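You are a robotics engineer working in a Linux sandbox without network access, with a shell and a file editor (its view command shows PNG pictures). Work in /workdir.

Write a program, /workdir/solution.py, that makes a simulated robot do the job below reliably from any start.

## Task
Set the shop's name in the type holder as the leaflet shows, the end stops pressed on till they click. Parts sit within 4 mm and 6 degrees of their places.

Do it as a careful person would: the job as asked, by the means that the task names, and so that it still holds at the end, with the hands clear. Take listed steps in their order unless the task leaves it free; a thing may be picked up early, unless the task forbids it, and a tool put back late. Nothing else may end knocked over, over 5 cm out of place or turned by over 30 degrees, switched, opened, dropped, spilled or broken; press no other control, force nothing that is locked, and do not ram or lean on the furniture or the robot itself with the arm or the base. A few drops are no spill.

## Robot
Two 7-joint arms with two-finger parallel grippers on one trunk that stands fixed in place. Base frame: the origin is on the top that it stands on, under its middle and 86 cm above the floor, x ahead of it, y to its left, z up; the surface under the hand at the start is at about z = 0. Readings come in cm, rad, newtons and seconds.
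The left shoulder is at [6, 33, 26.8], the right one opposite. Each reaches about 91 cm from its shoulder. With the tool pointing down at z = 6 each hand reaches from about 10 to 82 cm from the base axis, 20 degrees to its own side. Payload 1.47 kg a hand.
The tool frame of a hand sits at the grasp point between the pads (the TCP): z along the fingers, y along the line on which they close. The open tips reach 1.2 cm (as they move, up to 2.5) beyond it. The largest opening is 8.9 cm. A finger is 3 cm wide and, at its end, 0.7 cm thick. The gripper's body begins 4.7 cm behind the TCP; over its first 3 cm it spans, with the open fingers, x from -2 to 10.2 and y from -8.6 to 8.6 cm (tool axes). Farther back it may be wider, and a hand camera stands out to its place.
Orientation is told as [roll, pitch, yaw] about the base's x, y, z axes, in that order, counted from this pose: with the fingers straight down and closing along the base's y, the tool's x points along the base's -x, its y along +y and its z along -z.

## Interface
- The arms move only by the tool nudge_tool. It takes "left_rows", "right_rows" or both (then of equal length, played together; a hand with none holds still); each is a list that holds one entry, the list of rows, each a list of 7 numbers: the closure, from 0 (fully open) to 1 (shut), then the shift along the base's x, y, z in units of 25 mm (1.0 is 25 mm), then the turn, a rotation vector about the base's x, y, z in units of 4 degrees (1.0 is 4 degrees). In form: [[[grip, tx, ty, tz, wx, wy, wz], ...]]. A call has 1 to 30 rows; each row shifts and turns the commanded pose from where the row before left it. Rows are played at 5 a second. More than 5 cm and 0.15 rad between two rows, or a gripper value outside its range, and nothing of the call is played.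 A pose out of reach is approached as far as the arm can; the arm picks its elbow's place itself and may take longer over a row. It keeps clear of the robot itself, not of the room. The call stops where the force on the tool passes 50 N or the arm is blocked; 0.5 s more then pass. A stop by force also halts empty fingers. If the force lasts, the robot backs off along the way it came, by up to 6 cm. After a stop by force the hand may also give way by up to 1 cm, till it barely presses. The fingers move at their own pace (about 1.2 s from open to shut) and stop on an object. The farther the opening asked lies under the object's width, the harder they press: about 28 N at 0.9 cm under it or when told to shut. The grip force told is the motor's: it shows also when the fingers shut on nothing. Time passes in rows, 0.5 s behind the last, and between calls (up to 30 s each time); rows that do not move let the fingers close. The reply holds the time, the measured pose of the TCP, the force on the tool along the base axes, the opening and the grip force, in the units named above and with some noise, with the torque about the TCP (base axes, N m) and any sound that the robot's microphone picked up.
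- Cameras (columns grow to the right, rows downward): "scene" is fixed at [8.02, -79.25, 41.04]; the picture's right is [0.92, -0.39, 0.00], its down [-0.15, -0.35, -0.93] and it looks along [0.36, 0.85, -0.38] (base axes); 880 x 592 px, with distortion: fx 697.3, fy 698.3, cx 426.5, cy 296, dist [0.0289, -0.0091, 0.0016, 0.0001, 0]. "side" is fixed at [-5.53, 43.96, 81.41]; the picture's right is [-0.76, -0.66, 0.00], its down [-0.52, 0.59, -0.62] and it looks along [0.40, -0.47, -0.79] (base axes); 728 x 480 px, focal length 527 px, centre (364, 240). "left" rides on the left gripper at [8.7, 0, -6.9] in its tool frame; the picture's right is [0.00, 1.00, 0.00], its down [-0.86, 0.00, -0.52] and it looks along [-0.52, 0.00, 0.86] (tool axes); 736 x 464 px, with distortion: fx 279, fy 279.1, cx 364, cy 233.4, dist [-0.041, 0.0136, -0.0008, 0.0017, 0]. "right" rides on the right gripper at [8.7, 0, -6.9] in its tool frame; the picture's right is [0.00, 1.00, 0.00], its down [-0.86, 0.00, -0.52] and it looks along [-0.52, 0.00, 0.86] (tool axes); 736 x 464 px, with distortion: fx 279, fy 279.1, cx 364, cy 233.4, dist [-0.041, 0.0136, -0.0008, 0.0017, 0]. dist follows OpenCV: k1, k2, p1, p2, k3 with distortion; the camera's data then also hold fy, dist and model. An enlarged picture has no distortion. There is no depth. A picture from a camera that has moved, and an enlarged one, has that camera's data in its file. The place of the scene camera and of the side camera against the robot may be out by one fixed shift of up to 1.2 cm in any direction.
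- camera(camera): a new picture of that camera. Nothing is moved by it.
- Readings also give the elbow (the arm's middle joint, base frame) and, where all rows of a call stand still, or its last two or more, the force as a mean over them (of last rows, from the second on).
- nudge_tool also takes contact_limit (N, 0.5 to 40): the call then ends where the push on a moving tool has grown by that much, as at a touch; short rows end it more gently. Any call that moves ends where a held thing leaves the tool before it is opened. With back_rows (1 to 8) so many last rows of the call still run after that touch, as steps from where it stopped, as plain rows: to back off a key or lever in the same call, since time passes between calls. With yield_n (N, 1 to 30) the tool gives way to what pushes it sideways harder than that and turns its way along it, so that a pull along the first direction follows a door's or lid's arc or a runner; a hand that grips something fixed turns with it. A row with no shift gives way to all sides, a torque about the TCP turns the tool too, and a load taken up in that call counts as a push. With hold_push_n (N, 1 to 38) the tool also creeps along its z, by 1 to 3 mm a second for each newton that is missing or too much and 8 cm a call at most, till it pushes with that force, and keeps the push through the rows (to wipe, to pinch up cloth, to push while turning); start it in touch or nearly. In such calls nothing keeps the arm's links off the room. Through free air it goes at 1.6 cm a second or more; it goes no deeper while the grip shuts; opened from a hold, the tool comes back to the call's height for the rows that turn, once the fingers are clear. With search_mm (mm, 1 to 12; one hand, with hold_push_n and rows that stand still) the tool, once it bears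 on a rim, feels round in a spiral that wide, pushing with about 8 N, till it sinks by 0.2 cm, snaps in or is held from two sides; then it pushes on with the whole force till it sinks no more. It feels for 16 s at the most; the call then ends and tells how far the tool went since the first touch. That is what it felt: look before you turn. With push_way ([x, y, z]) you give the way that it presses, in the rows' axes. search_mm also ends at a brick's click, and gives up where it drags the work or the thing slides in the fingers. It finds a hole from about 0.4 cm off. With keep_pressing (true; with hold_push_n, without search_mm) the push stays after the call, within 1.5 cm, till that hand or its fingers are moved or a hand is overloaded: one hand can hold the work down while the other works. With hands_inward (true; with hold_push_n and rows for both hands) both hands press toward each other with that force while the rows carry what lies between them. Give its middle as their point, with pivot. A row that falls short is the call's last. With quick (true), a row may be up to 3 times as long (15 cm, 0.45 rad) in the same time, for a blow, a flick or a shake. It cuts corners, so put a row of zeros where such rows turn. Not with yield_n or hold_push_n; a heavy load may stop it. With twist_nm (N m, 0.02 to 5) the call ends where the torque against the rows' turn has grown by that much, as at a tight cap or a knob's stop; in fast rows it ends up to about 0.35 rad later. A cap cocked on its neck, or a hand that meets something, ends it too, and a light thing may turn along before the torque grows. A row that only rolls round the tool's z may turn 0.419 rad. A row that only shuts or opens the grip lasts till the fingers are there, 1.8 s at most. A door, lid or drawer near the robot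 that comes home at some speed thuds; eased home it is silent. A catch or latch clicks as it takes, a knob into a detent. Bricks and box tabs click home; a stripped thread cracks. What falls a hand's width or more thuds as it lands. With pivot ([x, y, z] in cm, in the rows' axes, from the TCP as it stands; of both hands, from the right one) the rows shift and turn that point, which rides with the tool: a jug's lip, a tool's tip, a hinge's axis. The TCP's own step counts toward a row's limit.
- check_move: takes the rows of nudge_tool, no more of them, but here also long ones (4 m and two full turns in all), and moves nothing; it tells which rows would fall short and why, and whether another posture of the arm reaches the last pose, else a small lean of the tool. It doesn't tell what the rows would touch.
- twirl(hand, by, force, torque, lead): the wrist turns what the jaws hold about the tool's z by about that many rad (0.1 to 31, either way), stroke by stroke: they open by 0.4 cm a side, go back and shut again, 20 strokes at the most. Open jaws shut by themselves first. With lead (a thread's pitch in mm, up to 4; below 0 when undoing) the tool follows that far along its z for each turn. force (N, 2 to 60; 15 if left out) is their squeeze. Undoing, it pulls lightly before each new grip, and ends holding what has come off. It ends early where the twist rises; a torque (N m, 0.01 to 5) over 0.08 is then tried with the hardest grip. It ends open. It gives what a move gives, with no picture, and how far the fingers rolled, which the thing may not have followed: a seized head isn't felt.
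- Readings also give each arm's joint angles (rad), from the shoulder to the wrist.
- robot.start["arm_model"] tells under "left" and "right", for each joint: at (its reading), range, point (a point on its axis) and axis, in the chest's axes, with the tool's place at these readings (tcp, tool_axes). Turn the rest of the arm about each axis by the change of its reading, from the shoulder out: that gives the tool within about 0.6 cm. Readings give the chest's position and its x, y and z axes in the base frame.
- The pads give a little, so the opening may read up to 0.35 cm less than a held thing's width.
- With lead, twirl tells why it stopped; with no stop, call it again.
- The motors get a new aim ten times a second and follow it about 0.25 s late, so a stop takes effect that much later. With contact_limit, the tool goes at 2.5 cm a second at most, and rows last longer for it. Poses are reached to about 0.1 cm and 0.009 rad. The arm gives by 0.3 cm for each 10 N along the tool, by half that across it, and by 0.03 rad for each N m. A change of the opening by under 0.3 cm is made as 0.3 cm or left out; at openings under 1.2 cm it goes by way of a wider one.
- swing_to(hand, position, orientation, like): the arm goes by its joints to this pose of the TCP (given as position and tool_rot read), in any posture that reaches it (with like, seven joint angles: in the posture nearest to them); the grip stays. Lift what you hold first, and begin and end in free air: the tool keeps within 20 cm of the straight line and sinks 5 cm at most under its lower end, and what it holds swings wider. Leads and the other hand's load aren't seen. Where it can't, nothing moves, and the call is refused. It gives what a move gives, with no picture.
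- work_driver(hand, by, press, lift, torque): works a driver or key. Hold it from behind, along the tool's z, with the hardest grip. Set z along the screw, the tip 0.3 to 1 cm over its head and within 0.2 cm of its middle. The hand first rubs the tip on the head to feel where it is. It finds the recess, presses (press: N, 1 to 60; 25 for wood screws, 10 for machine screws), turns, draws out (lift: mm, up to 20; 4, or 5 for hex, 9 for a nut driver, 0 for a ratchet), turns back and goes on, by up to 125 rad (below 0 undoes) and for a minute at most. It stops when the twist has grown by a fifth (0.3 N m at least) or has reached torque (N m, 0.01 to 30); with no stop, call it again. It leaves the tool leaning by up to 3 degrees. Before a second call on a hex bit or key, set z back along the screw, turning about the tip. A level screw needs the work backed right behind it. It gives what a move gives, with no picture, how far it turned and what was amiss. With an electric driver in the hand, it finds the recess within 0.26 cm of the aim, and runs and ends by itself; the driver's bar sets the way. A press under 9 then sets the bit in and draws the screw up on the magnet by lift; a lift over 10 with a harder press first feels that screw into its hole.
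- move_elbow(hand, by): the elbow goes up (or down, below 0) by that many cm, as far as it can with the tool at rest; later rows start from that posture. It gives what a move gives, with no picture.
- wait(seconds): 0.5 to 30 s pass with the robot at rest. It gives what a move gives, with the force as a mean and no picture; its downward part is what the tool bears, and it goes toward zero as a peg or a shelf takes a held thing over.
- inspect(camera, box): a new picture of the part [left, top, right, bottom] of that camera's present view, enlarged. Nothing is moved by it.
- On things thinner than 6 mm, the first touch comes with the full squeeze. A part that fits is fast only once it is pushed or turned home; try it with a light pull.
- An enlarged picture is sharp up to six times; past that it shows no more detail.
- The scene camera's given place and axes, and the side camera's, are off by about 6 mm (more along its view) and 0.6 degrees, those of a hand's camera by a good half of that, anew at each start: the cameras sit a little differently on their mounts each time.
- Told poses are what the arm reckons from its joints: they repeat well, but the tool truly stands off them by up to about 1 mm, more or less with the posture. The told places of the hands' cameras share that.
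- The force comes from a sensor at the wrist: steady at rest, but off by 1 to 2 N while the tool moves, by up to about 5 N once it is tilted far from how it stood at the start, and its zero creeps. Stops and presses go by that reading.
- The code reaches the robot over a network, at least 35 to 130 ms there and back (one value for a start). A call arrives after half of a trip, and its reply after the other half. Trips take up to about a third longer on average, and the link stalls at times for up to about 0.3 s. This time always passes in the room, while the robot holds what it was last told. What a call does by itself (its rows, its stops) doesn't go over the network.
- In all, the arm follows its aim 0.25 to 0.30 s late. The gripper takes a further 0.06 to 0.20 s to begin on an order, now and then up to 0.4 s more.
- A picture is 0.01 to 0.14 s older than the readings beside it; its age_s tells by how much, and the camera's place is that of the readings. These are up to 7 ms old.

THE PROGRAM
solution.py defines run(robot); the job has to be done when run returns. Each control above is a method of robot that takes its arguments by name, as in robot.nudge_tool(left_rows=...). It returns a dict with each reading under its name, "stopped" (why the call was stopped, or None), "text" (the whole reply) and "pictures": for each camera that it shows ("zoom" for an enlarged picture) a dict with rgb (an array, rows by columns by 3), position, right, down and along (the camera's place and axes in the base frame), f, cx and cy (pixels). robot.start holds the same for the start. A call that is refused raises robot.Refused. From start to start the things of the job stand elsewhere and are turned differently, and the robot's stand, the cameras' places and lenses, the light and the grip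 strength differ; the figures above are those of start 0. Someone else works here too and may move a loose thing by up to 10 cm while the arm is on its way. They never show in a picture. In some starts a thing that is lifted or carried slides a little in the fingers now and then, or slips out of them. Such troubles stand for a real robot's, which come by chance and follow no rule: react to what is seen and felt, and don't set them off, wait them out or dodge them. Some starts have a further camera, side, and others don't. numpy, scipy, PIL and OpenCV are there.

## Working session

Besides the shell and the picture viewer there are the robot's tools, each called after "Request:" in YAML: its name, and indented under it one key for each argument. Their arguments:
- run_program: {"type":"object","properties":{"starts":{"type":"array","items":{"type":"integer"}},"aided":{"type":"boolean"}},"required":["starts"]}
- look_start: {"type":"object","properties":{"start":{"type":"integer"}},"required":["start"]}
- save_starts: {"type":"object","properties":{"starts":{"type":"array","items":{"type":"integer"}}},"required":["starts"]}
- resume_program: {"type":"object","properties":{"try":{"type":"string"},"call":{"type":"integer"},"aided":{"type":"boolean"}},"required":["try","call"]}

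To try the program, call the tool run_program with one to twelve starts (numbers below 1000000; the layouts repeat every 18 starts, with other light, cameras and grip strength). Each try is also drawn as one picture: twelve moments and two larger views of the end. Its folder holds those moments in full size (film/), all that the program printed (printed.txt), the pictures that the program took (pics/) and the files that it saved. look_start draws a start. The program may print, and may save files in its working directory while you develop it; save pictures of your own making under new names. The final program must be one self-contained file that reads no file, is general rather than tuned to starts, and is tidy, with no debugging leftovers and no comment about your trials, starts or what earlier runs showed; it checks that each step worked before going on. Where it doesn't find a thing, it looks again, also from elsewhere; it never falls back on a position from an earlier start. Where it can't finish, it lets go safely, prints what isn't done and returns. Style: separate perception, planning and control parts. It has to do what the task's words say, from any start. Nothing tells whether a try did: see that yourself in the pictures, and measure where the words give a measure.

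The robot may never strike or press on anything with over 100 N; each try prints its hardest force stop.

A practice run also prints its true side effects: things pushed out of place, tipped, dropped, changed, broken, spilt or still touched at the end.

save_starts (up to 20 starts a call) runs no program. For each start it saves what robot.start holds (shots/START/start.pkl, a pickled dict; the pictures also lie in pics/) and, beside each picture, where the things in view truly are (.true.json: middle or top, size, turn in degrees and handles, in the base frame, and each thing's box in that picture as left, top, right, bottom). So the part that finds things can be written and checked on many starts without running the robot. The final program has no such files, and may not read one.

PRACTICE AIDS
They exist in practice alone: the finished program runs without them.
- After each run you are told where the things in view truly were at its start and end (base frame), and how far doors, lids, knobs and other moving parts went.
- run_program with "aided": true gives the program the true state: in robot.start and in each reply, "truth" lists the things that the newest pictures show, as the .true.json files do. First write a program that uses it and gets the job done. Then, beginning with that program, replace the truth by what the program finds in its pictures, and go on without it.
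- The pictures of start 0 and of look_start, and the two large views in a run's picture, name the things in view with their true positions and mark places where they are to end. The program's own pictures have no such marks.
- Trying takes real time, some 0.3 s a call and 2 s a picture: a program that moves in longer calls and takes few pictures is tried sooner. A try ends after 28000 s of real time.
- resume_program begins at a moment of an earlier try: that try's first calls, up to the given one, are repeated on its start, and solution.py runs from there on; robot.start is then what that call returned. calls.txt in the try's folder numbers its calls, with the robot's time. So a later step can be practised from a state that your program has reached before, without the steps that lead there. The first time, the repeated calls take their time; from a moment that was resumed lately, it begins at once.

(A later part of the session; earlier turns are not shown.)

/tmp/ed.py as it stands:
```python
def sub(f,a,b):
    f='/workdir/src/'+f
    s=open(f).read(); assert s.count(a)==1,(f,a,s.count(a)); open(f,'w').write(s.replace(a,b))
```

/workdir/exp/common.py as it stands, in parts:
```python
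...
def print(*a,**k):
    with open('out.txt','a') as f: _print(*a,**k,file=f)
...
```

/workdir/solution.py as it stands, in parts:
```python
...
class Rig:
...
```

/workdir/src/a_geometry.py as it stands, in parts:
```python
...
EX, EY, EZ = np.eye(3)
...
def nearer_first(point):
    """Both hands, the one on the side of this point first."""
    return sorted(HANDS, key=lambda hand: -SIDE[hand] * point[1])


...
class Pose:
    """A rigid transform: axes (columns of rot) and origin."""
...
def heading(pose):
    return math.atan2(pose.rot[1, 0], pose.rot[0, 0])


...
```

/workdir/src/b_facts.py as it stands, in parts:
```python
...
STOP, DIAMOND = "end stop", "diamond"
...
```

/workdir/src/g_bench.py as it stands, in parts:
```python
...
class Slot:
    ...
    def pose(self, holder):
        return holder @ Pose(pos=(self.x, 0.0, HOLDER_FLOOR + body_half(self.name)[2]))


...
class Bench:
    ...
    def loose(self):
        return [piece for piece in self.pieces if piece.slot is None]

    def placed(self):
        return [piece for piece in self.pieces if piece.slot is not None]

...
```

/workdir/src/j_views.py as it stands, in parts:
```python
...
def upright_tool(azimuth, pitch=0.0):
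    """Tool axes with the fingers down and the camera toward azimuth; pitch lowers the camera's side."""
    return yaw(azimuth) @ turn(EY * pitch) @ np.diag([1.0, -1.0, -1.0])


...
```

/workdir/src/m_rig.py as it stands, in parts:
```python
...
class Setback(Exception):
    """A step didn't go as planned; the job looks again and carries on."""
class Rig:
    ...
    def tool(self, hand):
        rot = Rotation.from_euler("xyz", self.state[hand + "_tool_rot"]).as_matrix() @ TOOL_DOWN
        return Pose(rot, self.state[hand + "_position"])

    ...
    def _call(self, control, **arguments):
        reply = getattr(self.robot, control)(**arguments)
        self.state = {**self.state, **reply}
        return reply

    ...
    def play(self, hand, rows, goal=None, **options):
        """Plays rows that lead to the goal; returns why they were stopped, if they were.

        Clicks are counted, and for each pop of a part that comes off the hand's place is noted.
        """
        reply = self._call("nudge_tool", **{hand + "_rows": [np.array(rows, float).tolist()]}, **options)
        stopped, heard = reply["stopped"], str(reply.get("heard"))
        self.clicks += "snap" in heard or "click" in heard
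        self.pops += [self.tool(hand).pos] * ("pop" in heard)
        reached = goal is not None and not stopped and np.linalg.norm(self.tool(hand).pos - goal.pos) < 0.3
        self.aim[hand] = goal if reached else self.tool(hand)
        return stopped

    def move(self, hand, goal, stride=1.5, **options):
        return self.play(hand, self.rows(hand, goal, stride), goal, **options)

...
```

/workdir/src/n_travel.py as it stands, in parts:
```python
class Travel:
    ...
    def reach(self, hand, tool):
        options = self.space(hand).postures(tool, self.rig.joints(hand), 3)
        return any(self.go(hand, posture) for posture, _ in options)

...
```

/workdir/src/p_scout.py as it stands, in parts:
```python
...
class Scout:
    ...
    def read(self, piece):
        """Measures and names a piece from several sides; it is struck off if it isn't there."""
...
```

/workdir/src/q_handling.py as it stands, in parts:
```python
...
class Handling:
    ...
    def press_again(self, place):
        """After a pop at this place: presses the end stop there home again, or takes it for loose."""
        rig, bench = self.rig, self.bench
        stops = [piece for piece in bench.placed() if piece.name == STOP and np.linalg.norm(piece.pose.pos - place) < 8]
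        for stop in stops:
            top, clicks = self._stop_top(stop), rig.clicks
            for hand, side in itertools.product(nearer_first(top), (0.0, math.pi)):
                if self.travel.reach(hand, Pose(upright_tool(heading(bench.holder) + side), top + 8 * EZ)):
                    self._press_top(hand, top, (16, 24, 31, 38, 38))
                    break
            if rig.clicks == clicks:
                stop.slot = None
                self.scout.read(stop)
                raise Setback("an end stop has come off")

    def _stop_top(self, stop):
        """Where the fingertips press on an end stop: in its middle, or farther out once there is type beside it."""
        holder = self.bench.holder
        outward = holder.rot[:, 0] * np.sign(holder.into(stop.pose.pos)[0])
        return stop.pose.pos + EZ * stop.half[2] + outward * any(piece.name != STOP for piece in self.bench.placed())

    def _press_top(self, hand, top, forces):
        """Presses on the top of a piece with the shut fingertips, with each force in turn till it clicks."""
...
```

```bash
cd /workdir && cat /tmp/ed.py; cat > /tmp/e1.py <<'EOF'
import sys; sys.path.insert(0,'/tmp')
from ed import sub
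sub('m_rig.py','''        """Plays rows that lead to the goal; returns why they were stopped, if they were.

        Clicks are counted, and for each pop of a part that comes off the hand's place is noted.
        """
        reply = self._call("nudge_tool", **{hand + "_rows": [np.array(rows, float).tolist()]}, **options)
        stopped, heard = reply["stopped"], str(reply.get("heard"))
        self.clicks += "snap" in heard or "click" in heard
        self.pops += [self.tool(hand).pos] * ("pop" in heard)
        reached''','''        """Plays rows that lead to the goal; returns why they were stopped, if they were."""
        reply = self._call("nudge_tool", **{hand + "_rows": [np.array(rows, float).tolist()]}, **options)
        self._listen(str(reply.get("heard")), self.tool(hand).pos)
        stopped = reply["stopped"]
        reached''')
sub('m_rig.py','''    def move(self, hand, goal, stride=1.5, **options):''','''    def _listen(self, heard, place):
        """Counts clicks, and notes where the hand was when a part popped off and hasn't clicked back on."""
        click = max(heard.rfind("snap"), heard.rfind("click"))
        if click >= 0:
            self.clicks += 1
            self.pops = [pop for pop in self.pops if np.linalg.norm(pop - place) > 8]
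        if heard.rfind("pop") > click:
            self.pops.append(place)

    def move(self, hand, goal, stride=1.5, **options):''')
sub('q_handling.py','''        """After a pop at this place: presses the end stop there home again, or takes it for loose."""
        rig, bench = self.rig, self.bench
        stops = [piece for piece in bench.placed() if piece.name == STOP and np.linalg.norm(piece.pose.pos - place) < 8]
        for stop in stops:
            top, clicks = self._stop_top(stop), rig.clicks
            for hand, side in itertools.product(nearer_first(top), (0.0, math.pi)):
                if self.travel.reach(hand, Pose(upright_tool(heading(bench.holder) + side), top + 8 * EZ)):
                    self._press_top(hand, top, (16, 24, 31, 38, 38))
                    break
            if rig.clicks == clicks:
                stop.slot = None
                self.scout.read(stop)
                raise Setback("an end stop has come off")
''','''        """After a pop at this place: presses the end stops near it till one clicks, or takes the nearest for loose."""
        rig, bench, clicks = self.rig, self.bench, self.rig.clicks
        away = {piece: np.linalg.norm(piece.pose.pos - place) for piece in bench.placed() if piece.name == STOP}
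        stops = sorted((stop for stop in away if away[stop] < 14), key=away.get)
        for stop in stops:
            top = self._stop_top(stop)
            for hand, side in itertools.product(nearer_first(top), (0.0, math.pi)):
                if self.travel.reach(hand, Pose(upright_tool(heading(bench.holder) + side), top + 8 * EZ)):
                    self._press_top(hand, top, (16, 24, 31, 38, 38))
                    break
            if rig.clicks > clicks:
                return
        if stops:
            stops[0].slot = None
            self.scout.read(stops[0])
            raise Setback("an end stop has come off")
''')
EOF
python3 /tmp/e1.py; grep -n "class Piece" -B2 -A32 src/g_bench.py; awk 'length>120{print FILENAME": "FNR}' src/*.py
```

```text
def sub(f,a,b):
    f='/workdir/src/'+f
    s=open(f).read(); assert s.count(a)==1,(f,a,s.count(a)); open(f,'w').write(s.replace(a,b))
25-
26-
27:class Piece:
28-    """A piece of type or an end stop. Until it has been read, it has no name and a generous box."""
29-
30-    def __init__(self, spot, dark):
31-        self.dark = dark
32-        self.name = None
33-        self.pose = Pose(pos=spot)
34-        self.sure = self.turned_by_touch = False
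35-        self.slot = None
36-        self.moves = self.readings = self.impasses = 0
37-        self.failed_picks = []
38-
39-    @property
40-    def half(self):
41-        return np.full(3, 1.4) if self.name is None else body_half(self.name)
42-
43-    @property
44-    def face_up(self):
45-        return self.pose.rot[2, 2] > 0.75
46-
47-    def box(self):
48-        if self.name in (None, STOP) or self.slot is not None:
49-            return self.pose, self.half
50-        return self.pose @ Pose(pos=EZ * RELIEF / 2), self.half + EZ * RELIEF / 2
51-
52-
53-def rest_height(name, rot):
54-    """The height of a piece's middle over the level on which it rests with these axes."""
55-    corners = CORNERS * body_half(name) + np.outer(CORNERS[:, 2] > 0, EZ) * (0 if name == STOP else RELIEF)
56-    return -(corners @ rot[2]).min()
57-
58-
59-def levelled(rot):
```

```bash
cd /workdir && cat build.sh; cat src/a_geometry.py src/b_facts.py src/g_bench.py
```

```text
#!/bin/bash
# build.sh [final | path/to/job_NNNN.pkl]
cd /workdir
if [ "$1" = final ]; then cat src/[a-z]_*.py > solution.py
else
  cat src/[a-y]_*.py exp/dev.py > solution.py
  python3 - "$1" >> solution.py <<'P'
import sys,base64,zlib,re
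f=sys.argv[1]
import os; print('SABOTAGE=%s'%os.environ.get('SABOTAGE',0))
print('RESUME=None' if not f else 'RESUME=(%d,%r)'%(int(re.search(r'job_(\d+)',f)[1]),base64.b64encode(zlib.compress(open(f,'rb').read())).decode()))
P
fi
python3 -c "import ast;ast.parse(open('solution.py').read())" && wc -l solution.py
"""Sets the shop's name in the type holder, as the leaflet shows.

The hand cameras find the holder and read every piece. Both end stops are pressed onto their pins till they
click, then the type is set tight against the first stop; a piece that lies badly is first stood up on a bare
spot. Each step is checked by sight, touch or sound, and after a setback the bench is looked over again.

The parts, in order: geometry, known facts, perception, the bench's state, planning, control and the job.
"""

import dataclasses
import functools
import itertools
import math

import cv2
import numpy as np
from scipy.spatial import ConvexHull
from scipy.spatial.transform import Rotation

# --------------------------------------------------------------------------
# Geometry (cm, rad)
# --------------------------------------------------------------------------

EX, EY, EZ = np.eye(3)
HANDS = ("left", "right")
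OTHER = {"left": "right", "right": "left"}
SIDE = {"left": 1, "right": -1}
TOOL_DOWN = np.diag([-1.0, 1.0, -1.0])
CORNERS = np.array(list(itertools.product((-1.0, 1.0), repeat=3)))


def nearer_first(point):
    """Both hands, the one on the side of this point first."""
    return sorted(HANDS, key=lambda hand: -SIDE[hand] * point[1])


def unit(v):
    return np.asarray(v, float) / np.linalg.norm(v)


def unit_rows(vectors):
    return vectors / np.linalg.norm(vectors, axis=-1, keepdims=True)


def turn(vector):
    """Rotation matrix of a rotation vector."""
    return cv2.Rodrigues(np.asarray(vector, float))[0]


def turn_vector(matrix):
    return Rotation.from_matrix(matrix).as_rotvec()


def yaw(angle):
    return turn(EZ * angle)


class Pose:
    """A rigid transform: axes (columns of rot) and origin."""

    def __init__(self, rot=None, pos=(0.0, 0.0, 0.0)):
        self.rot = np.eye(3) if rot is None else np.asarray(rot, float)
        self.pos = np.asarray(pos, float)

    def __matmul__(self, other):
        return Pose(self.rot @ other.rot, self.rot @ other.pos + self.pos)

    def inv(self):
        return Pose(self.rot.T, -self.rot.T @ self.pos)

    def out(self, points):
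        """Local points in the parent frame."""
        return np.asarray(points, float) @ self.rot.T + self.pos

    def into(self, points):
        """Parent points in the local frame."""
        return (np.asarray(points, float) - self.pos) @ self.rot

    def shifted(self, step):
        return Pose(self.rot, self.pos + step)

    def nudged(self, step):
        """Shifted by step[:3] and turned about its origin by step[3:6], in parent axes."""
        return Pose(turn(step[3:6]) @ self.rot, self.pos + step[:3])

    def step_to(self, other):
        return np.r_[other.pos - self.pos, turn_vector(other.rot @ self.rot.T)]


def flat_pose(x, y, angle, z=0.0):
    return Pose(yaw(angle), (x, y, z))


def heading(pose):
    return math.atan2(pose.rot[1, 0], pose.rot[0, 0])


class Boxes:
    """Oriented boxes, given as (pose, half sizes)."""

    def __init__(self, items):
        self.rot = np.array([pose.rot for pose, _ in items])
        self.pos = np.array([pose.pos for pose, _ in items])
        self.half = np.array([half for _, half in items], float)

    def distances(self, points):
        """Signed distance of each point from each box."""
        local = np.einsum("...mi,mij->...mj", points[..., None, :] - self.pos, self.rot, optimize=True)
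        return box_distance(local, self.half)

    def gaps(self, rots, places, centres, halves, enough=3.0):
        """For each frame (rots, places), the least gap between these boxes and boxes fixed in that frame."""
        placed = np.einsum("nij,kj->nki", rots, centres) + places[:, None]
        near = self.distances(placed) - np.linalg.norm(halves, axis=1)[:, None] < enough
        frame, own, other = np.nonzero(near)
        relative = np.swapaxes(rots[frame], 1, 2) @ self.rot[other]
        offset = np.einsum("pi,pij->pj", self.pos[other] - placed[frame, own], rots[frame])
        theirs, mine = np.swapaxes(relative, 1, 2), np.broadcast_to(np.eye(3), relative.shape)
        crossed = np.cross(mine[:, :, None], theirs[:, None]).reshape(-1, 9, 3) + 1e-6
        axes = np.concatenate([mine, theirs, crossed / np.linalg.norm(crossed, axis=2, keepdims=True)], 1)
        apart = (np.abs(axes @ offset[..., None]) - np.abs(axes) @ halves[own, :, None]
                 - np.abs(axes @ relative) @ self.half[other, :, None])
        gaps = np.full(len(rots), enough)
        np.minimum.at(gaps, frame, apart.max(axis=(1, 2), initial=-np.inf))
        return gaps

    def hide(self, eye, points):
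        """Whether a box stands between the eye and each point."""
        start = np.einsum("mi,mij->mj", eye - self.pos, self.rot)
        way = np.einsum("...i,mij->...mj", points - eye, self.rot, optimize=True) + 1e-9
        a, b = (-self.half - start) / way, (self.half - start) / way
        enter, leave = np.minimum(a, b).max(-1), np.maximum(a, b).min(-1)
        return np.any((enter < leave) & (enter < 1) & (leave > 0), axis=-1)


class Outline:
    """The convex outline round some places (x, y), seen from above."""

    def __init__(self, places):
        self.sides = ConvexHull(places, qhull_options="QJ").equations

    def depth(self, points):
        """How far inside each point lies; below zero outside."""
        return -(points[..., :2] @ self.sides[:, :2].T + self.sides[:, 2]).max(-1)


def box_distance(local, half):
    outside = np.abs(local) - half
    return np.linalg.norm(np.maximum(outside, 0), axis=-1) + np.minimum(outside.max(-1), 0)


def ball_gaps(centres, radii, balls):
    """For each set of centres, the least gap to the fixed balls."""
    square = (centres ** 2).sum(-1)[..., None] + (balls[:, :3] ** 2).sum(-1) - 2 * centres @ balls[:, :3].T
    return (np.sqrt(np.maximum(square, 0)) - radii[:, None] - balls[:, 3]).min(axis=(1, 2))


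def balls_hide(balls, eye, points):
    """Whether a ball stands between the eye and each point."""
    way, offset = points - eye, balls[:, :3] - eye
    length = np.linalg.norm(way, axis=-1, keepdims=True)
    along = way @ offset.T / length
    return np.any((along > 0) & (along < length) & ((offset ** 2).sum(1) - along ** 2 < balls[:, 3] ** 2), axis=-1)


def spheres(capsules):
    """Spheres (x, y, z, radius) that fill capsules (from, to, radius)."""
    out = []
    for a, b, radius in capsules:
        count = int(np.ceil(np.linalg.norm(np.subtract(b, a)) / (0.8 * radius))) + 1
        out += [(*p, radius) for p in np.linspace(a, b, count)]
    return np.array(out)


# --------------------------------------------------------------------------
# What is known beforehand: the robot's shape, the parts and the leaflet's steps
# --------------------------------------------------------------------------

CAMERA_MOUNT = Pose([[0.0, -0.8563, -0.5164], [1.0, 0.0, 0.0], [0.0, -0.5164, 0.8563]], (8.675, 0.0, -6.89))
FULL_OPENING = 8.89
FINGER_HALF_WIDTH = 1.56
PAD_GIVE = 0.04
# The pitch that a camera's place lacks when it is fitted to the plain outline of the fingers.
FINGER_FIT_BIAS = 0.005

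# Capsules (from, to, radius) of the right arm's foot and links, from the shoulder, with the arm straight up.
# The left arm is its mirror image.
LINK_CAPSULES = (
    [((0, 0, -24), (0, 0, -12), 4.9)],
    [((0, 0, -10), (0, 0, 0), 5.0)],
    [((0, 0, 0), (0, 7, 0), 5.0), ((0, 7, 0), (0, 7, 9), 4.6), ((0, 7, 9), (0, 0, 13), 4.6),
     ((0, 0, 13), (0, 0, 19), 4.6)],
    [((0, 0, 21), (5.25, 0, 29.3), 4.6)],
    [((5.25, 0, 29.3), (5.25, -6, 29.3), 4.4), ((5.25, -6, 29.3), (-2.5, 0, 42), 4.2),
     ((-2.5, 0, 42), (-2.5, 0, 46), 4.0)],
    [((-2.5, 0, 48), (-2.5, 0, 52), 4.0), ((-2.5, 0, 52), (-2.5, -6, 57), 3.0),
     ((-2.5, -6, 57), (-2.5, -4, 63.55), 3.5)],
    [((-2.5, -2, 63.55), (-2.5, 1, 63.55), 3.9), ((-10.1, 0, 63), (-10.1, 0, 70), 4.3)],
)
# The gripper's round parts and its camera, in tool axes.
HAND_CAPSULES = [((0, 0, -15), (0, 0, -10), 4.0), ((4, 0, -12), (8.7, 0, -7.5), 1.2),
                 ((8.8, -0.6, -7.4), (8.8, 0.6, -7.4), 1.8)]
MAST_CAPSULES = [((0, 0, 0), (0, 0, 6), 4.7), ((-4, 0, 8), (5, 0, 8), 3.0), ((0, 0, 8), (-13, 0, 70), 3.0)]
FEET = np.array([(6.0, 33.0, 0.0), (6.0, -33.0, 0.0)])
FLANGE_RADIUS = 6.4
# Balls (x, y, z, radius), from a foot, round the column out of which the robot keeps its hands; it bulges forward.
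FOOT_ROOM = np.array([(1.6, 0, z, 6.1) for z in (4, 6, 8)] + [(0, 0, z, 6.7) for z in range(3, 28, 3)])

HOLDER_HALF = np.array([11.68, 3.03])
HOLDER_FLOOR = 2.2
RAIL_TOP = 3.0
RAIL_Y = (1.09, 1.72)
PIN_X = 8.45
PIN_TOP = 3.2
STOP_TOP = 4.2
LINE_TOP = 4.5
TRAY_HALF = np.array([11.3, 6.1])
TRAY_FLOOR = 1.0
TRAY_TOP = 1.3
LEAFLET_HALF_WIDTH = 21.0
LEAFLET_LEAN = 0.55

# A piece's own axes: x along the line, y up the letter, z out of its face (a stop: away from its hole).
STOP, DIAMOND = "end stop", "diamond"
BODY_DEPTH = 2.12
RELIEF = 0.2
WIDTHS = {STOP: 2.0, DIAMOND: 1.25,
          "L": 1.4, "E": 1.58, "T": 1.62, "R": 1.7, "N": 1.78, "V": 1.85, "O": 1.95, "A": 2.05}
STOP_SEAM = 0.26
STROKE_WIDTH = 0.27
STROKES = {
    DIAMOND: [[(0, 0.47), (0.38, 0), (0, -0.47), (-0.38, 0), (0, 0.47), (0, -0.47)], [(0.1, 0.2), (0.1, -0.2)],
              [(-0.1, 0.2), (-0.1, -0.2)]],
    "L": [[(0.47, 0.76), (0.47, -0.75), (-0.48, -0.75)]],
    "E": [[(-0.53, 0.71), (0.52, 0.71), (0.52, -0.76), (-0.53, -0.76)], [(-0.38, 0), (0.52, 0)]],
    "T": [[(-0.58, 0.73), (0.58, 0.73)], [(0, 0.73), (0, -0.78)]],
    "R": [[(0.62, -0.78), (0.62, 0.72), (-0.1, 0.72), (-0.42, 0.6), (-0.56, 0.33), (-0.42, 0.05), (-0.1, -0.06),
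           (0.62, -0.06)], [(0, -0.1), (-0.58, -0.76)]],
    "N": [[(-0.63, 0.76), (-0.63, -0.78), (0.63, 0.76), (0.63, -0.78)]],
    "V": [[(-0.68, 0.77), (0, -0.78), (0.68, 0.77)]],
    "O": [[(0.72 * math.cos(k * math.pi / 12), 0.74 * math.sin(k * math.pi / 12) - 0.02) for k in range(25)]],
    "A": [[(-0.77, -0.77), (0, 0.8), (0.77, -0.77)], [(-0.5, -0.29), (0.5, -0.29)]],
}
SAME_UPSIDE_DOWN = (STOP, DIAMOND, "O", "N")
# The leaflet's line in the order of its steps. It runs along the holder's -x, with the label on the -y side.
LINE = (DIAMOND, "O", "R", "R", "A", "V", "E", "L", DIAMOND)
ALL_PIECES = (STOP, STOP, *LINE, "N", "T")


def body_half(name):
    return np.array([WIDTHS[name], BODY_DEPTH, 2.0 if name == STOP else 2.1]) / 2


def from_foot(place):
    """The level way to a place from the nearer of the arms' feet."""
    return min((place - FEET) * (1, 1, 0), key=np.linalg.norm)


def finger_tip(opening):
    """How far the tips reach beyond the TCP; the fingers swing on 5.5 cm links."""
    return 5.5 * math.sqrt(1 - ((opening / 2 - 0.9) / 5.5) ** 2) - 3.004


def hand_boxes(opening, inward=0.0):
    """Centres and half sizes of boxes round the fingers and the palm, in tool axes."""
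    tip, half = finger_tip(opening), opening / 2
    low, high = [(-2.4, -5.3, -10.0), (-5.5, -2.2, -12.0)], [(2.4, 5.3, -4.7), (-2.5, 2.2, -8.0)]
    knuckle = 5.15 - opening ** 2 / 80
    for near, far, thick, wide in ((0.0, 0.8, 0.95, FINGER_HALF_WIDTH), (0.8, 2.0, 1.5, FINGER_HALF_WIDTH),
                                   (2.0, 4.2, 2.0, FINGER_HALF_WIDTH), (4.2, tip + 5.0, 3.6, FINGER_HALF_WIDTH),
                                   (5.7, tip + 8.5, knuckle, 0.7)):
        for inner, outer in ((half - inward, half + thick), (-half - thick, inward - half)):
            low.append((-wide, inner, tip - far))
            high.append((wide, outer, tip - near))
    return np.add(low, high) / 2, np.subtract(high, low) / 2


# --------------------------------------------------------------------------
# What has been found on the bench
# --------------------------------------------------------------------------

@dataclasses.dataclass(eq=False)
class Slot:
    """A place in the holder: the piece that it takes and that piece's middle along the channel."""

    name: str
    x: float

    def pose(self, holder):
        return holder @ Pose(pos=(self.x, 0.0, HOLDER_FLOOR + body_half(self.name)[2]))


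def leaflet_slots():
    """The places in the order of the leaflet's steps; the line is set tight against the first stop."""
    slots, edge = [Slot(STOP, PIN_X), Slot(STOP, -PIN_X)], PIN_X - WIDTHS[STOP] / 2
    for name in LINE:
        slots.append(Slot(name, edge - WIDTHS[name] / 2))
        edge -= WIDTHS[name]
    return slots


class Piece:
    """A piece of type or an end stop. Until it has been read, it has no name and a generous box."""

    def __init__(self, spot, dark):
        self.dark = dark
        self.name = None
        self.pose = Pose(pos=spot)
        self.sure = self.turned_by_touch = False
        self.slot = None
        self.moves = self.readings = self.impasses = 0
        self.failed_picks = []

    @property
    def half(self):
        return np.full(3, 1.4) if self.name is None else body_half(self.name)

    @property
    def face_up(self):
        return self.pose.rot[2, 2] > 0.75

    def box(self):
        if self.name in (None, STOP) or self.slot is not None:
            return self.pose, self.half
        return self.pose @ Pose(pos=EZ * RELIEF / 2), self.half + EZ * RELIEF / 2


def rest_height(name, rot):
    """The height of a piece's middle over the level on which it rests with these axes."""
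    corners = CORNERS * body_half(name) + np.outer(CORNERS[:, 2] > 0, EZ) * (0 if name == STOP else RELIEF)
    return -(corners @ rot[2]).min()


def levelled(rot):
    """These axes, turned the shortest way till one of them stands upright."""
    axis = np.abs(rot[2]).argmax()
    up = rot[:, axis] * np.sign(rot[2, axis])
    sine = np.cross(up, EZ)
    return turn(sine / np.sinc(math.acos(min(up[2], 1.0)) / math.pi)) @ rot


def fallen_flat(name, pose):
    """Where a piece comes to rest that is let go leaning a little on the bench top."""
    rot = levelled(pose.rot)
    return Pose(rot, np.r_[pose.pos[:2], rest_height(name, rot)])


class Bench:
    def __init__(self):
        self.leaflet = None
        self.top = None
        self.holder = None
        self.trays = []
        self.pieces = []
        self.bare_spots = np.zeros((0, 2))
        self.slots = leaflet_slots()
        self.in_doubt = True

    def backdrop(self):
        """Boxes (pose, half sizes) of the leaflet and of all that stands behind it."""
        boxes = [(Pose(pos=(90, 0, 0)), (26, 100, 24))]
        if self.leaflet is not None:
            face = self.leaflet @ Pose(turn(EY * LEAFLET_LEAN))
            boxes.append((face @ Pose(pos=(5.0, 0, 15.0)), (6.0, LEAFLET_HALF_WIDTH + 2.0, 17.0)))
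        return boxes

    def rails(self):
        half = (HOLDER_HALF[0], np.ptp(RAIL_Y) / 2, RAIL_TOP)
        return [(self.holder @ Pose(pos=(0, side * np.mean(RAIL_Y), 0)), half) for side in (-1, 1)]

    def fixtures(self):
        """Boxes of all that is not a piece, the bench top first."""
        boxes = [(Pose(pos=(30, 0, -50)), (150, 150, 50)), *self.backdrop()]
        for foot in FEET:
            boxes += [(flat_pose(*foot[:2], k * math.pi / 4), (FLANGE_RADIUS, 2.65, 1.2)) for k in range(4)]
        boxes += [(flat_pose(*tray.pos[:2], heading(tray)), (*(TRAY_HALF + 0.1), TRAY_TOP)) for tray in self.trays]
        if self.holder is not None:
            boxes += [(self.holder, (*(HOLDER_HALF + 0.1), HOLDER_FLOOR)), *self.rails()]
            boxes += [(self.holder @ Pose(pos=(side * PIN_X, 0, 0)), (0.3, 0.3, PIN_TOP)) for side in (-1, 1)]
        else:
            boxes.append((Pose(pos=(30, 0, 0)), (30, 60, 4.5)))
        return boxes

    def boxes(self, without=None):
        return self.fixtures() + [piece.box() for piece in self.pieces if piece is not without]

    def blockers(self):
        """What may hide the holder's outline."""
        return Boxes(self.backdrop() + [piece.box() for piece in self.pieces])

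    def loose(self):
        return [piece for piece in self.pieces if piece.slot is None]

    def placed(self):
        return [piece for piece in self.pieces if piece.slot is not None]

    def complete(self):
        return len(self.pieces) >= len(ALL_PIECES)

    def missing(self, piece):
        """The names that no other piece has for sure."""
        taken = [other.name for other in self.pieces if other.sure and other is not piece]
        return {name for name in ALL_PIECES if taken.count(name) < ALL_PIECES.count(name)}

    def line_boxes(self):
        """Boxes round the pieces that are set and round their mirror images in the steel."""
        return [(piece.pose.shifted(-0.9 * EZ), piece.half + (0.15, 0.15, 1.2)) for piece in self.placed()]

    def slot_under(self, piece):
        """The open slot in which a piece already sits, if there is one."""
        for slot in self.open_slots():
            offset = slot.pose(self.holder).inv() @ piece.pose
            way = abs(offset.rot[1, 1]) if piece.name in SAME_UPSIDE_DOWN else offset.rot[1, 1]
            if slot.name == piece.name != STOP and np.abs(offset.pos).max() < 0.3 and min(way, offset.rot[2, 2]) > 0.99:
                return slot
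        return None

    def put_top(self, bare):
        """Takes the bench top's outline from its bare places; those well away from its edge may take a piece."""
        self.top = Outline(bare)
        self.bare_spots = bare[self.top.depth(bare) > 9.0]

    def put_holder(self, pose):
        self.holder = pose
        for piece in self.placed():
            piece.pose = piece.slot.pose(pose)

    def strike_off(self, piece):
        """Forgets a piece that isn't where it was thought to be; the bench then has to be looked over."""
        self.pieces.remove(piece)
        self.in_doubt = self.in_doubt or piece.name is not None

    def open_slots(self):
        return [slot for slot in self.slots if all(piece.slot is not slot for piece in self.pieces)]

    def room_after(self, slot):
        """How much of the channel is free beyond a slot, on the side away from the first stop."""
        ends = [piece.slot.x + piece.half[0] for piece in self.pieces if piece.slot and piece.slot.x < slot.x]
        return slot.x - WIDTHS[slot.name] / 2 - max(ends, default=-HOLDER_HALF[0])

    def is_tight(self, slot):
        """Whether a slot is closed in on both sides."""
        return self.room_after(slot) < 0.5

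    def over_holder(self, point):
        return self.holder is not None and np.all(np.abs(self.holder.into(point)[:2]) < HOLDER_HALF)

    def level(self, point):
        """The height of the floor under a point."""
        if self.over_holder(point):
            return HOLDER_FLOOR
        return TRAY_FLOOR if any(np.all(np.abs(tray.into(point)[:2]) < TRAY_HALF) for tray in self.trays) else 0.0

    def settled(self, name, pose):
        """A measured pose; where it lies flat, exactly so and on the level that bears it."""
        if np.abs(pose.rot[2]).max() < math.cos(0.05):
            return pose
        rot, floor = levelled(pose.rot), self.level(pose.pos)
        bottom = pose.pos[2] - rest_height(name, rot)
        levels = (floor, TRAY_TOP, RAIL_TOP, STOP_TOP, LINE_TOP)
        level = min(levels, key=lambda z: abs(z - bottom) + 0.15 * (z != floor))
        return Pose(rot, pose.pos + EZ * (level - bottom) * (abs(level - bottom) < 0.4))
```

```bash
cd /workdir && ./build.sh final && cp solution.py v/solution_032.py && (python3 -m pyflakes solution.py 2>&1 | head) ; python3 - <<'EOF'
import numpy as np, types, ast, re
import solution as s
r=types.SimpleNamespace(clicks=0,pops=[])
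L=lambda h,p:s.Rig._listen(r,h,np.array(p,float))
L('None',(0,0,0)); print(r)
L('pop',(0,0,0)); print(r)
L('snap',(17,0,0)); print(r)
L('snap',(1,0,0)); print(r)
L('pop, snap',(1,0,0)); print(r)
L('snap, pop',(1,0,0)); print(r)
src=open('solution.py').read()
tree=ast.parse(src)
names=[n.name for n in ast.walk(tree) if isinstance(n,(ast.FunctionDef,ast.ClassDef))]+[t.id for n in tree.body if isinstance(n,ast.Assign) for t in n.targets if isinstance(t,ast.Name)]
print('unused:',[n for n in set(names) if len(re.findall(r'\b'+n+r'\b',src))<2 and not n.startswith('__')])
print('open(' in src,'truth' in src,'pickle' in src)
EOF
grep -n "#" solution.py | grep -v -- "-----" | cut -c1-150; grep -n "print(" solution.py
```

```text
2467 solution.py
python3.13: No module named pyflakes
namespace(clicks=0, pops=[])
namespace(clicks=0, pops=[array([0., 0., 0.])])
namespace(clicks=1, pops=[array([0., 0., 0.])])
namespace(clicks=2, pops=[])
namespace(clicks=3, pops=[])
namespace(clicks=4, pops=[array([1., 0., 0.])])
unused: []
False False False
21:# Geometry (cm, rad)
176:# What is known beforehand: the robot's shape, the parts and the leaflet's steps
183:# The pitch that a camera's place lacks when it is fitted to the plain outline of the fingers.
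186:# Capsules (from, to, radius) of the right arm's foot and links, from the shoulder, with the arm straight up.
187:# The left arm is its mirror image.
200:# The gripper's round parts and its camera, in tool axes.
206:# Balls (x, y, z, radius), from a foot, round the column out of which the robot keeps its hands; it bulges forward.
223:# A piece's own axes: x along the line, y up the letter, z out of its face (a stop: away from its hole).
245:# The leaflet's line in the order of its steps. It runs along the holder's -x, with the label on the -y side.
279:# Perception: pictures, edges and colours
507:# Perception: the bench's layout
664:# Perception: the pose and the name of a piece
946:# What has been found on the bench
1133:# Planning: kinematics, clearance and routes
1151:    # The room that the forearm, the wrist and the gripper must leave to the upper arm.
1381:# Planning: where to look from
1418:# Planning: grasps and moves
1682:# Control: the robot's controls in terms of poses
1813:    # Routes keep above a piece's height everywhere, for a piece may lie where none was seen.
1888:# Control: looking
1894:    # Camera places (x, y) for the left hand, each with the side of the hand that the camera is on.
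2113:# Control: handling the pieces
2119:    # How freely a piece may have shifted and turned: about the base's axes, or across, along and up the fingers' gap.
2362:# The job
2389:        print("Not set: " + ", ".join(missing) + "." if missing else "The name is set and both end stops have clicked.")
2395:            print(f"Setback: {trouble}.")
```

```bash
cd /workdir && cat src/p_scout.py src/n_travel.py; cat exp/t_final.py | head -50
```

```text
# --------------------------------------------------------------------------
# Control: looking
# --------------------------------------------------------------------------

class Scout:
    """Takes the pictures and keeps the bench up to date."""

    # Camera places (x, y) for the left hand, each with the side of the hand that the camera is on.
    STATIONS = (((25, 46), math.pi / 2), ((36, 28), 0.0), ((25, 5), -math.pi / 2), ((19, 17), math.pi))
    OUTER_STATIONS = (((28, 58), 0.0), ((30, 58), math.pi))
    GOOD_FIT = 0.55
    SURE_SPOT = 1.35

    def __init__(self, rig, bench, travel):
        self.rig, self.bench, self.travel = rig, bench, travel
        self.calibrated = set()
        self.surveys = 0
        self.holder_missed = False

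    def calibrate(self, hand):
        """Finds how the hand's camera sits, from pictures of the fingers over a plain background."""
        rig, best = self.rig, (0.0, Pose())
        for x, y in ((38, 44), (40, 30), (28, 50), (40, 14), (24, 10)):
            if not self.travel.reach(hand, Pose(upright_tool(math.pi, -0.3), (x, y * SIDE[hand], 13))):
                continue
            views, openings = [], []
            for opening, box in ((3.0, (272, 250, 456, 366)), (FULL_OPENING, (131, 255, 315, 371)),
                                 (FULL_OPENING, (413, 255, 597, 371))):
                rig.grip(hand, opening)
                views.append(rig.enlarged(hand, box))
                openings.append(rig.opening(hand))
            error, share = fit_mount_error(views, openings)
            best = max(best, (share, error), key=lambda item: item[0])
            if share > 0.95:
                break
        rig.mount_error[hand] = best[1]
        self.calibrated.add(hand)

    def survey(self, far_out=False, afresh=False):
        """Looks over the bench, then reads whatever is not where it was known to be, or all afresh."""
        bench, views = self.bench, self._overview(self.STATIONS + self.OUTER_STATIONS * far_out)
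        bench.leaflet = bench.leaflet or find_leaflet(views)
        plan = self._plan(views)
        bare = find_bare_spots(plan)
        if len(bare) < 50:
            raise Setback("the bench top wasn't seen")
        bench.put_top(bare)
        bench.trays = max(find_trays(plan, bench.top), bench.trays, key=len)
        rough, spots = find_holder(plan, bench.top), find_spots(plan, bench.top)
        if rough is not None and (bench.holder is None or self.holder_missed
                                  or np.linalg.norm(rough.pos - bench.holder.pos) > 1.0):
            if bench.holder is None:
                self._note_spots([spot for spot in spots if spot[2] > self.SURE_SPOT])
            self._locate_holder(rough)
            spots = find_spots(self._plan(views), bench.top) if bench.placed() else spots
        if bench.holder is None:
            raise Setback("the type holder wasn't found")
        shown = self._note_spots([spot for spot in spots if spot[2] > self.SURE_SPOT])
        for piece in sorted(bench.loose(), key=lambda piece: piece.pose.pos[1]):
            if afresh or piece.name is None or piece not in shown:
                self.read(piece)
        if bench.placed() and not bench.complete():
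            self._follow_up(self._spots_on_holder())
        self._follow_up([spot for spot in spots if spot[2] <= self.SURE_SPOT])
        bench.in_doubt = False

    def _follow_up(self, spots):
        """Reads these doubtful spots, as long as a piece is missing."""
        for spot in spots:
            for piece in [] if self.bench.complete() else self._note_spots([spot]):
                if piece.name is None:
                    self.read(piece)

    def _spots_on_holder(self):
        """Spots on the line or close beside it, which hide in it from above; they are looked for from low down."""
        bench, middle = self.bench, self.bench.holder.pos + LINE_TOP * EZ
        views = [self._look(middle + 2 * EZ, heading(bench.holder) + side, 0.95, 24, 9.5, clear=1.0, leeway=0.5)
                 for side in (math.pi / 2, -math.pi / 2)]
        if not any(views):
            return []
        plan = Plan(list(filter(None, views)), *(middle[:2, None].round() + (-16, 16)), None, bench.line_boxes())
        return [spot for spot in find_spots(plan, bench.top, (4.0, 6.0)) if bench.over_holder(spot[0])]

    def _overview(self, stations):
        """Pictures from high up all round; each survey takes them from slightly other places."""
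        views, veer = [], (0.0, 0.5, -0.5)[self.surveys % 3]
        self.surveys += 1
        for hand in HANDS:
            self.rig.grip(hand, FULL_OPENING)
            for (x, y), azimuth in stations:
                rot = upright_tool(SIDE[hand] * (azimuth + veer), -0.15)
                eye = np.array([x + 4 * abs(veer), SIDE[hand] * (y + 6 * veer), 33])
                if self.travel.reach(hand, Pose(rot, eye - rot @ CAMERA_MOUNT.pos)):
                    views.append(self.rig.picture(hand))
        if not views:
            raise Setback("no view of the bench was reached")
        return views

    def _plan(self, views):
        return Plan(views, (-8, 62), (-78, 78), Boxes(self.bench.backdrop()), self.bench.line_boxes())

    def _note_spots(self, spots):
        """The pieces that these spots show; a new one is added for each spot that none explains."""
        bench, shown = self.bench, []
        for place, dark, _ in spots:
            known = [piece for piece in bench.loose()
                     if piece.dark == dark and np.linalg.norm(piece.pose.pos[:2] - place[:2]) < 1.5]
            if not known:
                height = place[2] if place[2] > RAIL_TOP + 0.5 else bench.level(place) + 1.1
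                known = [Piece(np.r_[place[:2], height], dark)]
                bench.pieces += known
            shown += known
        return shown

    def _locate_holder(self, rough):
        """Fits the holder from both long sides and tells them apart by the label."""
        bench, views, known = self.bench, [], self.bench.holder
        bench.holder = rough
        try:
            for attempt, azimuth in enumerate(heading(rough) + np.array([0.5, -0.5, 0.3, -0.7, 0.7, -0.3]) * math.pi):
                view = self._look(rough.pos + 2.5 * EZ, azimuth, 0.6 + 0.1 * (attempt // 2), 27, 9.5, clear=3.0)
                views += [view] if view else []
                if attempt % 2 and (holder := fit_holder_all_round(views, rough, bench.blockers())):
                    votes = label_votes(views, holder)
                    if abs(votes) > (0.25 if attempt < 5 else 0.08):
                        known = flat_pose(*holder.pos[:2], heading(holder) + math.pi * (votes < 0))
                        return
        finally:
            bench.put_holder(known)

    def _look(self, point, azimuth, slant, distance, radius, piece=None, clear=1.8, leeway=0.8):
        """A close-up of a point from about this direction, by the nearer hand if it can; else None."""
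        for hand in nearer_first(point):
            options = viewpoints(self.travel.space(hand, piece), self.rig.joints(hand), point, azimuth, slant,
                                 distance, clear, leeway)
            for posture in itertools.islice(options, 3):
                self.rig.grip(hand, FULL_OPENING)
                if self.travel.go(hand, posture):
                    return self.rig.close_up(hand, point, radius)
        return None

    def _sight(self, view, piece, place, ignored=()):
        return Sight(view, place, piece.dark, Boxes(self.bench.boxes(piece)[1:]), ignored, self.bench.rails())

    def read(self, piece):
        """Measures and names a piece from several sides; it is struck off if it isn't there."""
        bench, sights, reading, misses = self.bench, [], None, 0
        place, slant = piece.pose.pos, 0.85 if piece.dark else 0.72
        count, first = 4 if piece.dark else 3, math.pi + 0.7 * piece.readings
        if place[2] > LINE_TOP and bench.over_holder(place):
            count, first, slant = 4, heading(bench.holder) + math.pi / 4, 0.95
        piece.readings += 1
        for k in range(count + 3):
            azimuth, lean, leeway = first + 2 * math.pi * (k + 0.5 * (k >= count)) / count, slant, 0.8
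            if reading is not None and not reading.sure and abs(reading.wanted[2]) < 0.6:
                wanted = reading.wanted
                azimuth, lean, leeway = math.atan2(wanted[1], wanted[0]) + 0.4 * (k % 3 - 1), 1.05, 0.5
            view = self._look(place, azimuth, lean, 22, 2.8, piece, leeway=leeway)
            sight = view and self._sight(view, piece, place, bench.line_boxes())
            if sight and sight.hull is not None:
                sights.append(sight)
                place = meeting_point(sights, place) if sights[1:] else view.on_level(sight.middle, place[2])[0]
            elif sight:
                misses += 1
                if misses > len(sights) + 1:
                    break
            if k >= count - 1 and sights[1:] and (reading is None or sight is sights[-1]):
                reading = Reading(sights, place, bench.level(place), piece.dark, bench.missing(piece))
                if reading.sure and reading.share > 0.7:
                    break
        others = [other for other in bench.pieces if other is not piece and other.name is not None]
        if (reading is None or reading.share < self.GOOD_FIT
                or any(np.linalg.norm(other.pose.pos - reading.pose.pos) < 1.0 for other in others)):
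            bench.strike_off(piece)
            return
        piece.name, piece.sure, piece.turned_by_touch = reading.name, reading.sure, False
        piece.pose = bench.settled(reading.name, reading.pose)
        piece.slot = bench.slot_under(piece)

    def refit(self, hand, piece, slack, freedoms, least_share, axes=np.eye(3)):
        """A piece's pose from one picture taken where the hand is, or None if it isn't about where it was.

        Each of the freedoms is tried; a later one has to fit clearly better.
        """
        sight = self._sight(self.rig.close_up(hand, piece.pose.pos, 2.4), piece, piece.pose.pos)
        if sight.hull is None:
            return None
        fits = [track_piece(sight, piece.pose, piece.name, slack, freedom, axes) for freedom in freedoms]
        pose, share = fits[np.argmax([share - 0.25 * k for k, (_, share) in enumerate(fits)])]
        return pose if share > least_share else None

    def holder_from(self, hand, point):
        """The holder's pose as this hand sees it in its present posture."""
        bench = self.bench
        view = self.rig.close_up(hand, np.r_[point[:2], HOLDER_FLOOR], 7.0)
        holder, share = fit_holder(view, bench.holder, bench.blockers(), lengthwise=False)
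        looked_up, self.holder_missed = self.holder_missed, share < 0.5
        if self.holder_missed and not looked_up:
            bench.in_doubt = True
            raise Setback("the type holder isn't where it was seen")
        return bench.holder if self.holder_missed else holder

    def sees_set(self, hand, piece, pose):
        """Whether a piece shows in its slot, from where the hand is or else from beside the holder."""
        sight = self._sight(self.rig.close_up(hand, pose.pos, 2.4), piece, pose.pos)
        return shows_piece(sight, pose, piece.name) or not self._unseen([piece], 2.8)

    def check_line(self):
        """Looks at the finished line; a piece that doesn't show in it is read again."""
        for piece in self._unseen([piece for piece in self.bench.placed() if piece.name != STOP], 9.5):
            piece.slot = None
            self.read(piece)

    def _unseen(self, pieces, radius):
        """Those of these set pieces that show in their slots from neither long side of the holder."""
        middle = np.mean([piece.pose.pos for piece in pieces], axis=0) + 2.5 * EZ
        for side in (0.5, -0.5, 0.35, -0.65):
            azimuth = heading(self.bench.holder) + side * math.pi
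            view = pieces and self._look(middle, azimuth, 0.55, 22, radius, clear=1.0)
            if view:
                pieces = [piece for piece in pieces
                          if not shows_piece(self._sight(view, piece, piece.pose.pos), piece.pose, piece.name)]
        return pieces


class Travel:
    """Moves an arm through the free space, with the other one at rest."""

    # Routes keep above a piece's height everywhere, for a piece may lie where none was seen.
    LOW_AIR = (Pose(pos=(30, 0, 0)), (150, 150, 2.4))

    def __init__(self, rig, bench):
        self.rig, self.bench = rig, bench
        self.rest = {}

    def space(self, hand, without=None):
        other = OTHER[hand]
        return Space(self.rig.arms[hand], self.bench.boxes(without), self.rig.arms[other],
                     self.rest.get(other, self.rig.joints(other)))

    def go(self, hand, posture, piece=None, held=None):
        """Swings to a posture; held is the pose of the carried piece in the tool. Tells whether it got there."""
        other = OTHER[hand]
        if other in self.rest and not self.rig.stands_in(other, self.rest[other]):
            self.park(other)
        return self._follow_route(hand, posture, piece, held)

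    def reach(self, hand, tool):
        options = self.space(hand).postures(tool, self.rig.joints(hand), 3)
        return any(self.go(hand, posture) for posture, _ in options)

    def park(self, hand):
        """Brings an arm to its rest, out to its own side."""
        rig = self.rig
        for _ in range(4):
            if hand in self.rest:
                options = [self.rest[hand]]
            else:
                tool = Pose(upright_tool(math.pi), (33, 52 * SIDE[hand], 24))
                options = [posture for posture, _ in self.space(hand).postures(tool, rig.joints(hand), 3)]
            for posture in options:
                if self._follow_route(hand, posture):
                    self.rest[hand] = posture
                    return
            rig.shift(hand, 4 * EZ + 2 * EY * SIDE[hand], contact_limit=8)
        raise Setback(f"the {hand} arm found no way to its rest")

    def _follow_route(self, hand, posture, piece=None, held=None):
        rig, other = self.rig, OTHER[hand]
        space = Space(rig.arms[hand], [*self.bench.boxes(piece), self.LOW_AIR], rig.arms[other], rig.joints(other))
        for attempt in range(4):
            if space.gaps(rig.joints(hand)[None], rig.opening(hand))[0] < (space.ROUTE_GAP if attempt else 0.3):
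                self._make_room(hand)
            load = piece and (held, piece.half + RELIEF, self.bench.top)
            path = space.route(rig.joints(hand), posture, rig.opening(hand), load, attempt)
            if path and all(self._swing(hand, leg, piece) for leg in path):
                return True
        return False

    def _swing(self, hand, posture, piece, splits=3):
        """One leg of a route. A leg that is refused is split, and its shortest parts go by rows."""
        rig, stalled = self.rig, False
        if not rig.swing(hand, posture):
            if splits:
                halves = ((rig.joints(hand) + posture) / 2, posture)
                return all(self._swing(hand, half, piece, splits - 1) for half in halves)
            tool = rig.arms[hand].tool(posture)
            rig.move(hand, tool, 0.5, contact_limit=8)
            stalled = np.linalg.norm(rig.tool(hand).pos - tool.pos) > 0.3
        if piece is not None and not rig.holds(hand):
            raise Setback(f"the {piece.name} slipped out on the way")
        if rig.stopped():
            self.bench.in_doubt = True
            raise Setback(f"the {hand} arm met something")
        return not stalled and rig.stands_in(hand, posture)

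    def _make_room(self, hand):
        """Draws a hand that stands cramped up and away from the nearer of the arms' feet."""
        place = self.rig.tool(hand).pos
        self.rig.shift(hand, 2.5 * EZ + 2.0 * unit(from_foot(place)) * (place[0] < 35), contact_limit=6)
exec(open('/workdir/exp/base.py').read())
import os
# holder; then d L E V A R R O d S S as told (x, y, turn); all told heights were 3.4 (type) and 3.2 (stops)
T={100:"29.1 -4.0 30|23.2 -7.4 30|24.5 -6.7 29|25.8 -5.8 29|27.3 -5.0 29|29.0 -4.1 29|32.1 -2.3 29|30.6 -3.1 29|33.7 -1.4 -151|35.0 -0.6 29|36.5 0.2 -151|21.7 -8.2 -150",
101:"26.8 1.1 -59|23.3 6.9 -59|24.1 5.6 -59|24.8 4.3 -59|25.7 2.9 -59|26.7 1.2 -59|27.7 -0.4 -58|28.6 -1.8 -58|29.5 -3.4 122|30.3 -4.8 122|31.2 -6.2 -58|22.4 8.4 -59",
102:"23.5 -13.6 -3|30.3 -14.0 176|18.2 -13.3 -2|19.7 -13.4 -3|21.4 -13.5 -3|23.3 -13.6 -3|26.9 -13.8 -4|25.2 -13.7 -3|28.7 -13.9 176|16.7 -13.2 -1|32.0 -14.0 176|15.0 -13.2 -3",
103:"35.0 -5.6 106|36.8 -12.2 -74|36.4 -10.8 106|36.0 -9.2 106|35.6 -7.6 106|35.0 -5.7 106|34.5 -3.9 106|34.0 -2.3 106|33.5 -0.5 106|33.1 1.0 -74|32.6 2.5 -74|37.3 -13.7 106",
104:"30.6 2.8 -150|36.3 6.1 30|35.2 5.4 -150|33.9 4.7 -150|32.4 3.9 -150|30.7 2.9 -150|29.1 2.0 -150|27.6 1.1 -150|26.0 0.2 30|24.7 -0.6 30|37.9 7.1 -150|23.3 -1.4 30",
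105:"21.8 0.7 118|18.5 6.7 119|24.3 -3.9 118|23.6 -2.6 119|22.8 -1.1 119|21.8 0.6 119|20.2 3.8 119|21.0 2.3 119|19.3 5.3 119|25.0 -5.2 118|25.8 -6.7 118|17.8 8.2 -61",
106:"34.2 -1.1 100|33.0 5.7 100|35.2 -6.3 100|34.9 -4.8 100|34.6 -3.1 100|34.2 -1.2 100|33.9 0.6 100|33.6 2.3 100|33.2 4.1 100|35.4 -7.7 -82|35.7 -9.4 -79|32.7 7.2 100",
107:"31.0 0.0 -90|31.0 -6.9 90|31.0 5.3 -90|31.0 3.8 -90|31.0 2.1 -90|31.0 0.1 -90|31.0 -1.7 -90|31.0 -3.4 -90|31.0 -5.3 -90|31.0 6.6 90|31.0 8.5 -89|31.0 -8.5 90",
108:"28.7 -2.6 -48|33.3 -7.7 -49|25.1 1.5 -47|26.2 0.2 -49|27.3 -1.0 -49|28.6 -2.5 -49|31.0 -5.1 -49|29.8 -3.9 -49|32.2 -6.5 131|24.1 2.5 131|34.3 -8.9 -49|23.1 3.7 -48",
109:"30.3 -2.5 20|23.9 -4.8 20|25.3 -4.3 20|26.7 -3.8 20|28.3 -3.2 20|30.2 -2.6 20|32.0 -2.0 20|33.5 -1.4 20|35.3 -0.7 -160|36.8 -0.3 -160|38.3 0.3 -160|22.3 -5.4 20"}
names=[DIAMOND,*"LEVARRO",DIAMOND,STOP,STOP]
slots=leaflet_slots(); slack=2*PIN_X-2-sum(WIDTHS[n] for n in LINE)
for s,txt in T.items():
    R=np.array([r.split() for r in txt.split('|')],float); H=flat_pose(*R[0,:2],math.radians(R[0,2])); out=[]
    P=[(H.into((x,y,0)),n,a-R[0,2]) for (x,y,a),n in zip(R[1:],names)]
    order=[n[0] for p,n,a in sorted(P,key=lambda t:-t[0][0])]
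    # places: the line centred between the stops
    off=[min(math.hypot(p[0]-(q.x-(n!=STOP)*slack/2),p[1]) for q in slots if q.name==n) for p,n,a in P]
    ang=[abs((a+90)%180-90) if n in SAME_UPSIDE_DOWN else abs((a+180)%360-180) for p,n,a in P]
    print(s,''.join(order),'worst %.1f mm %.0f deg'%(10*max(off),max(ang)))
ims=[]
for s in T:
    d='/workdir/runs/024_start%d/pics/'%s; f=sorted((f for f in os.listdir(d) if f.endswith('zoom.png')),key=lambda f:int(f.split('_')[0]))[-1]
    ims.append(cv2.resize(cv2.imread(d+f),(420,265),interpolation=cv2.INTER_AREA))
for f in ('000_side','000_scene'):
    j=[t for t in json.load(open('/workdir/shots/17/pics/%s.true.json'%f))['things'] if t['name']=='leaflet']
    if j: print(f,j[0].get('box'))
mont(ims,3)
```

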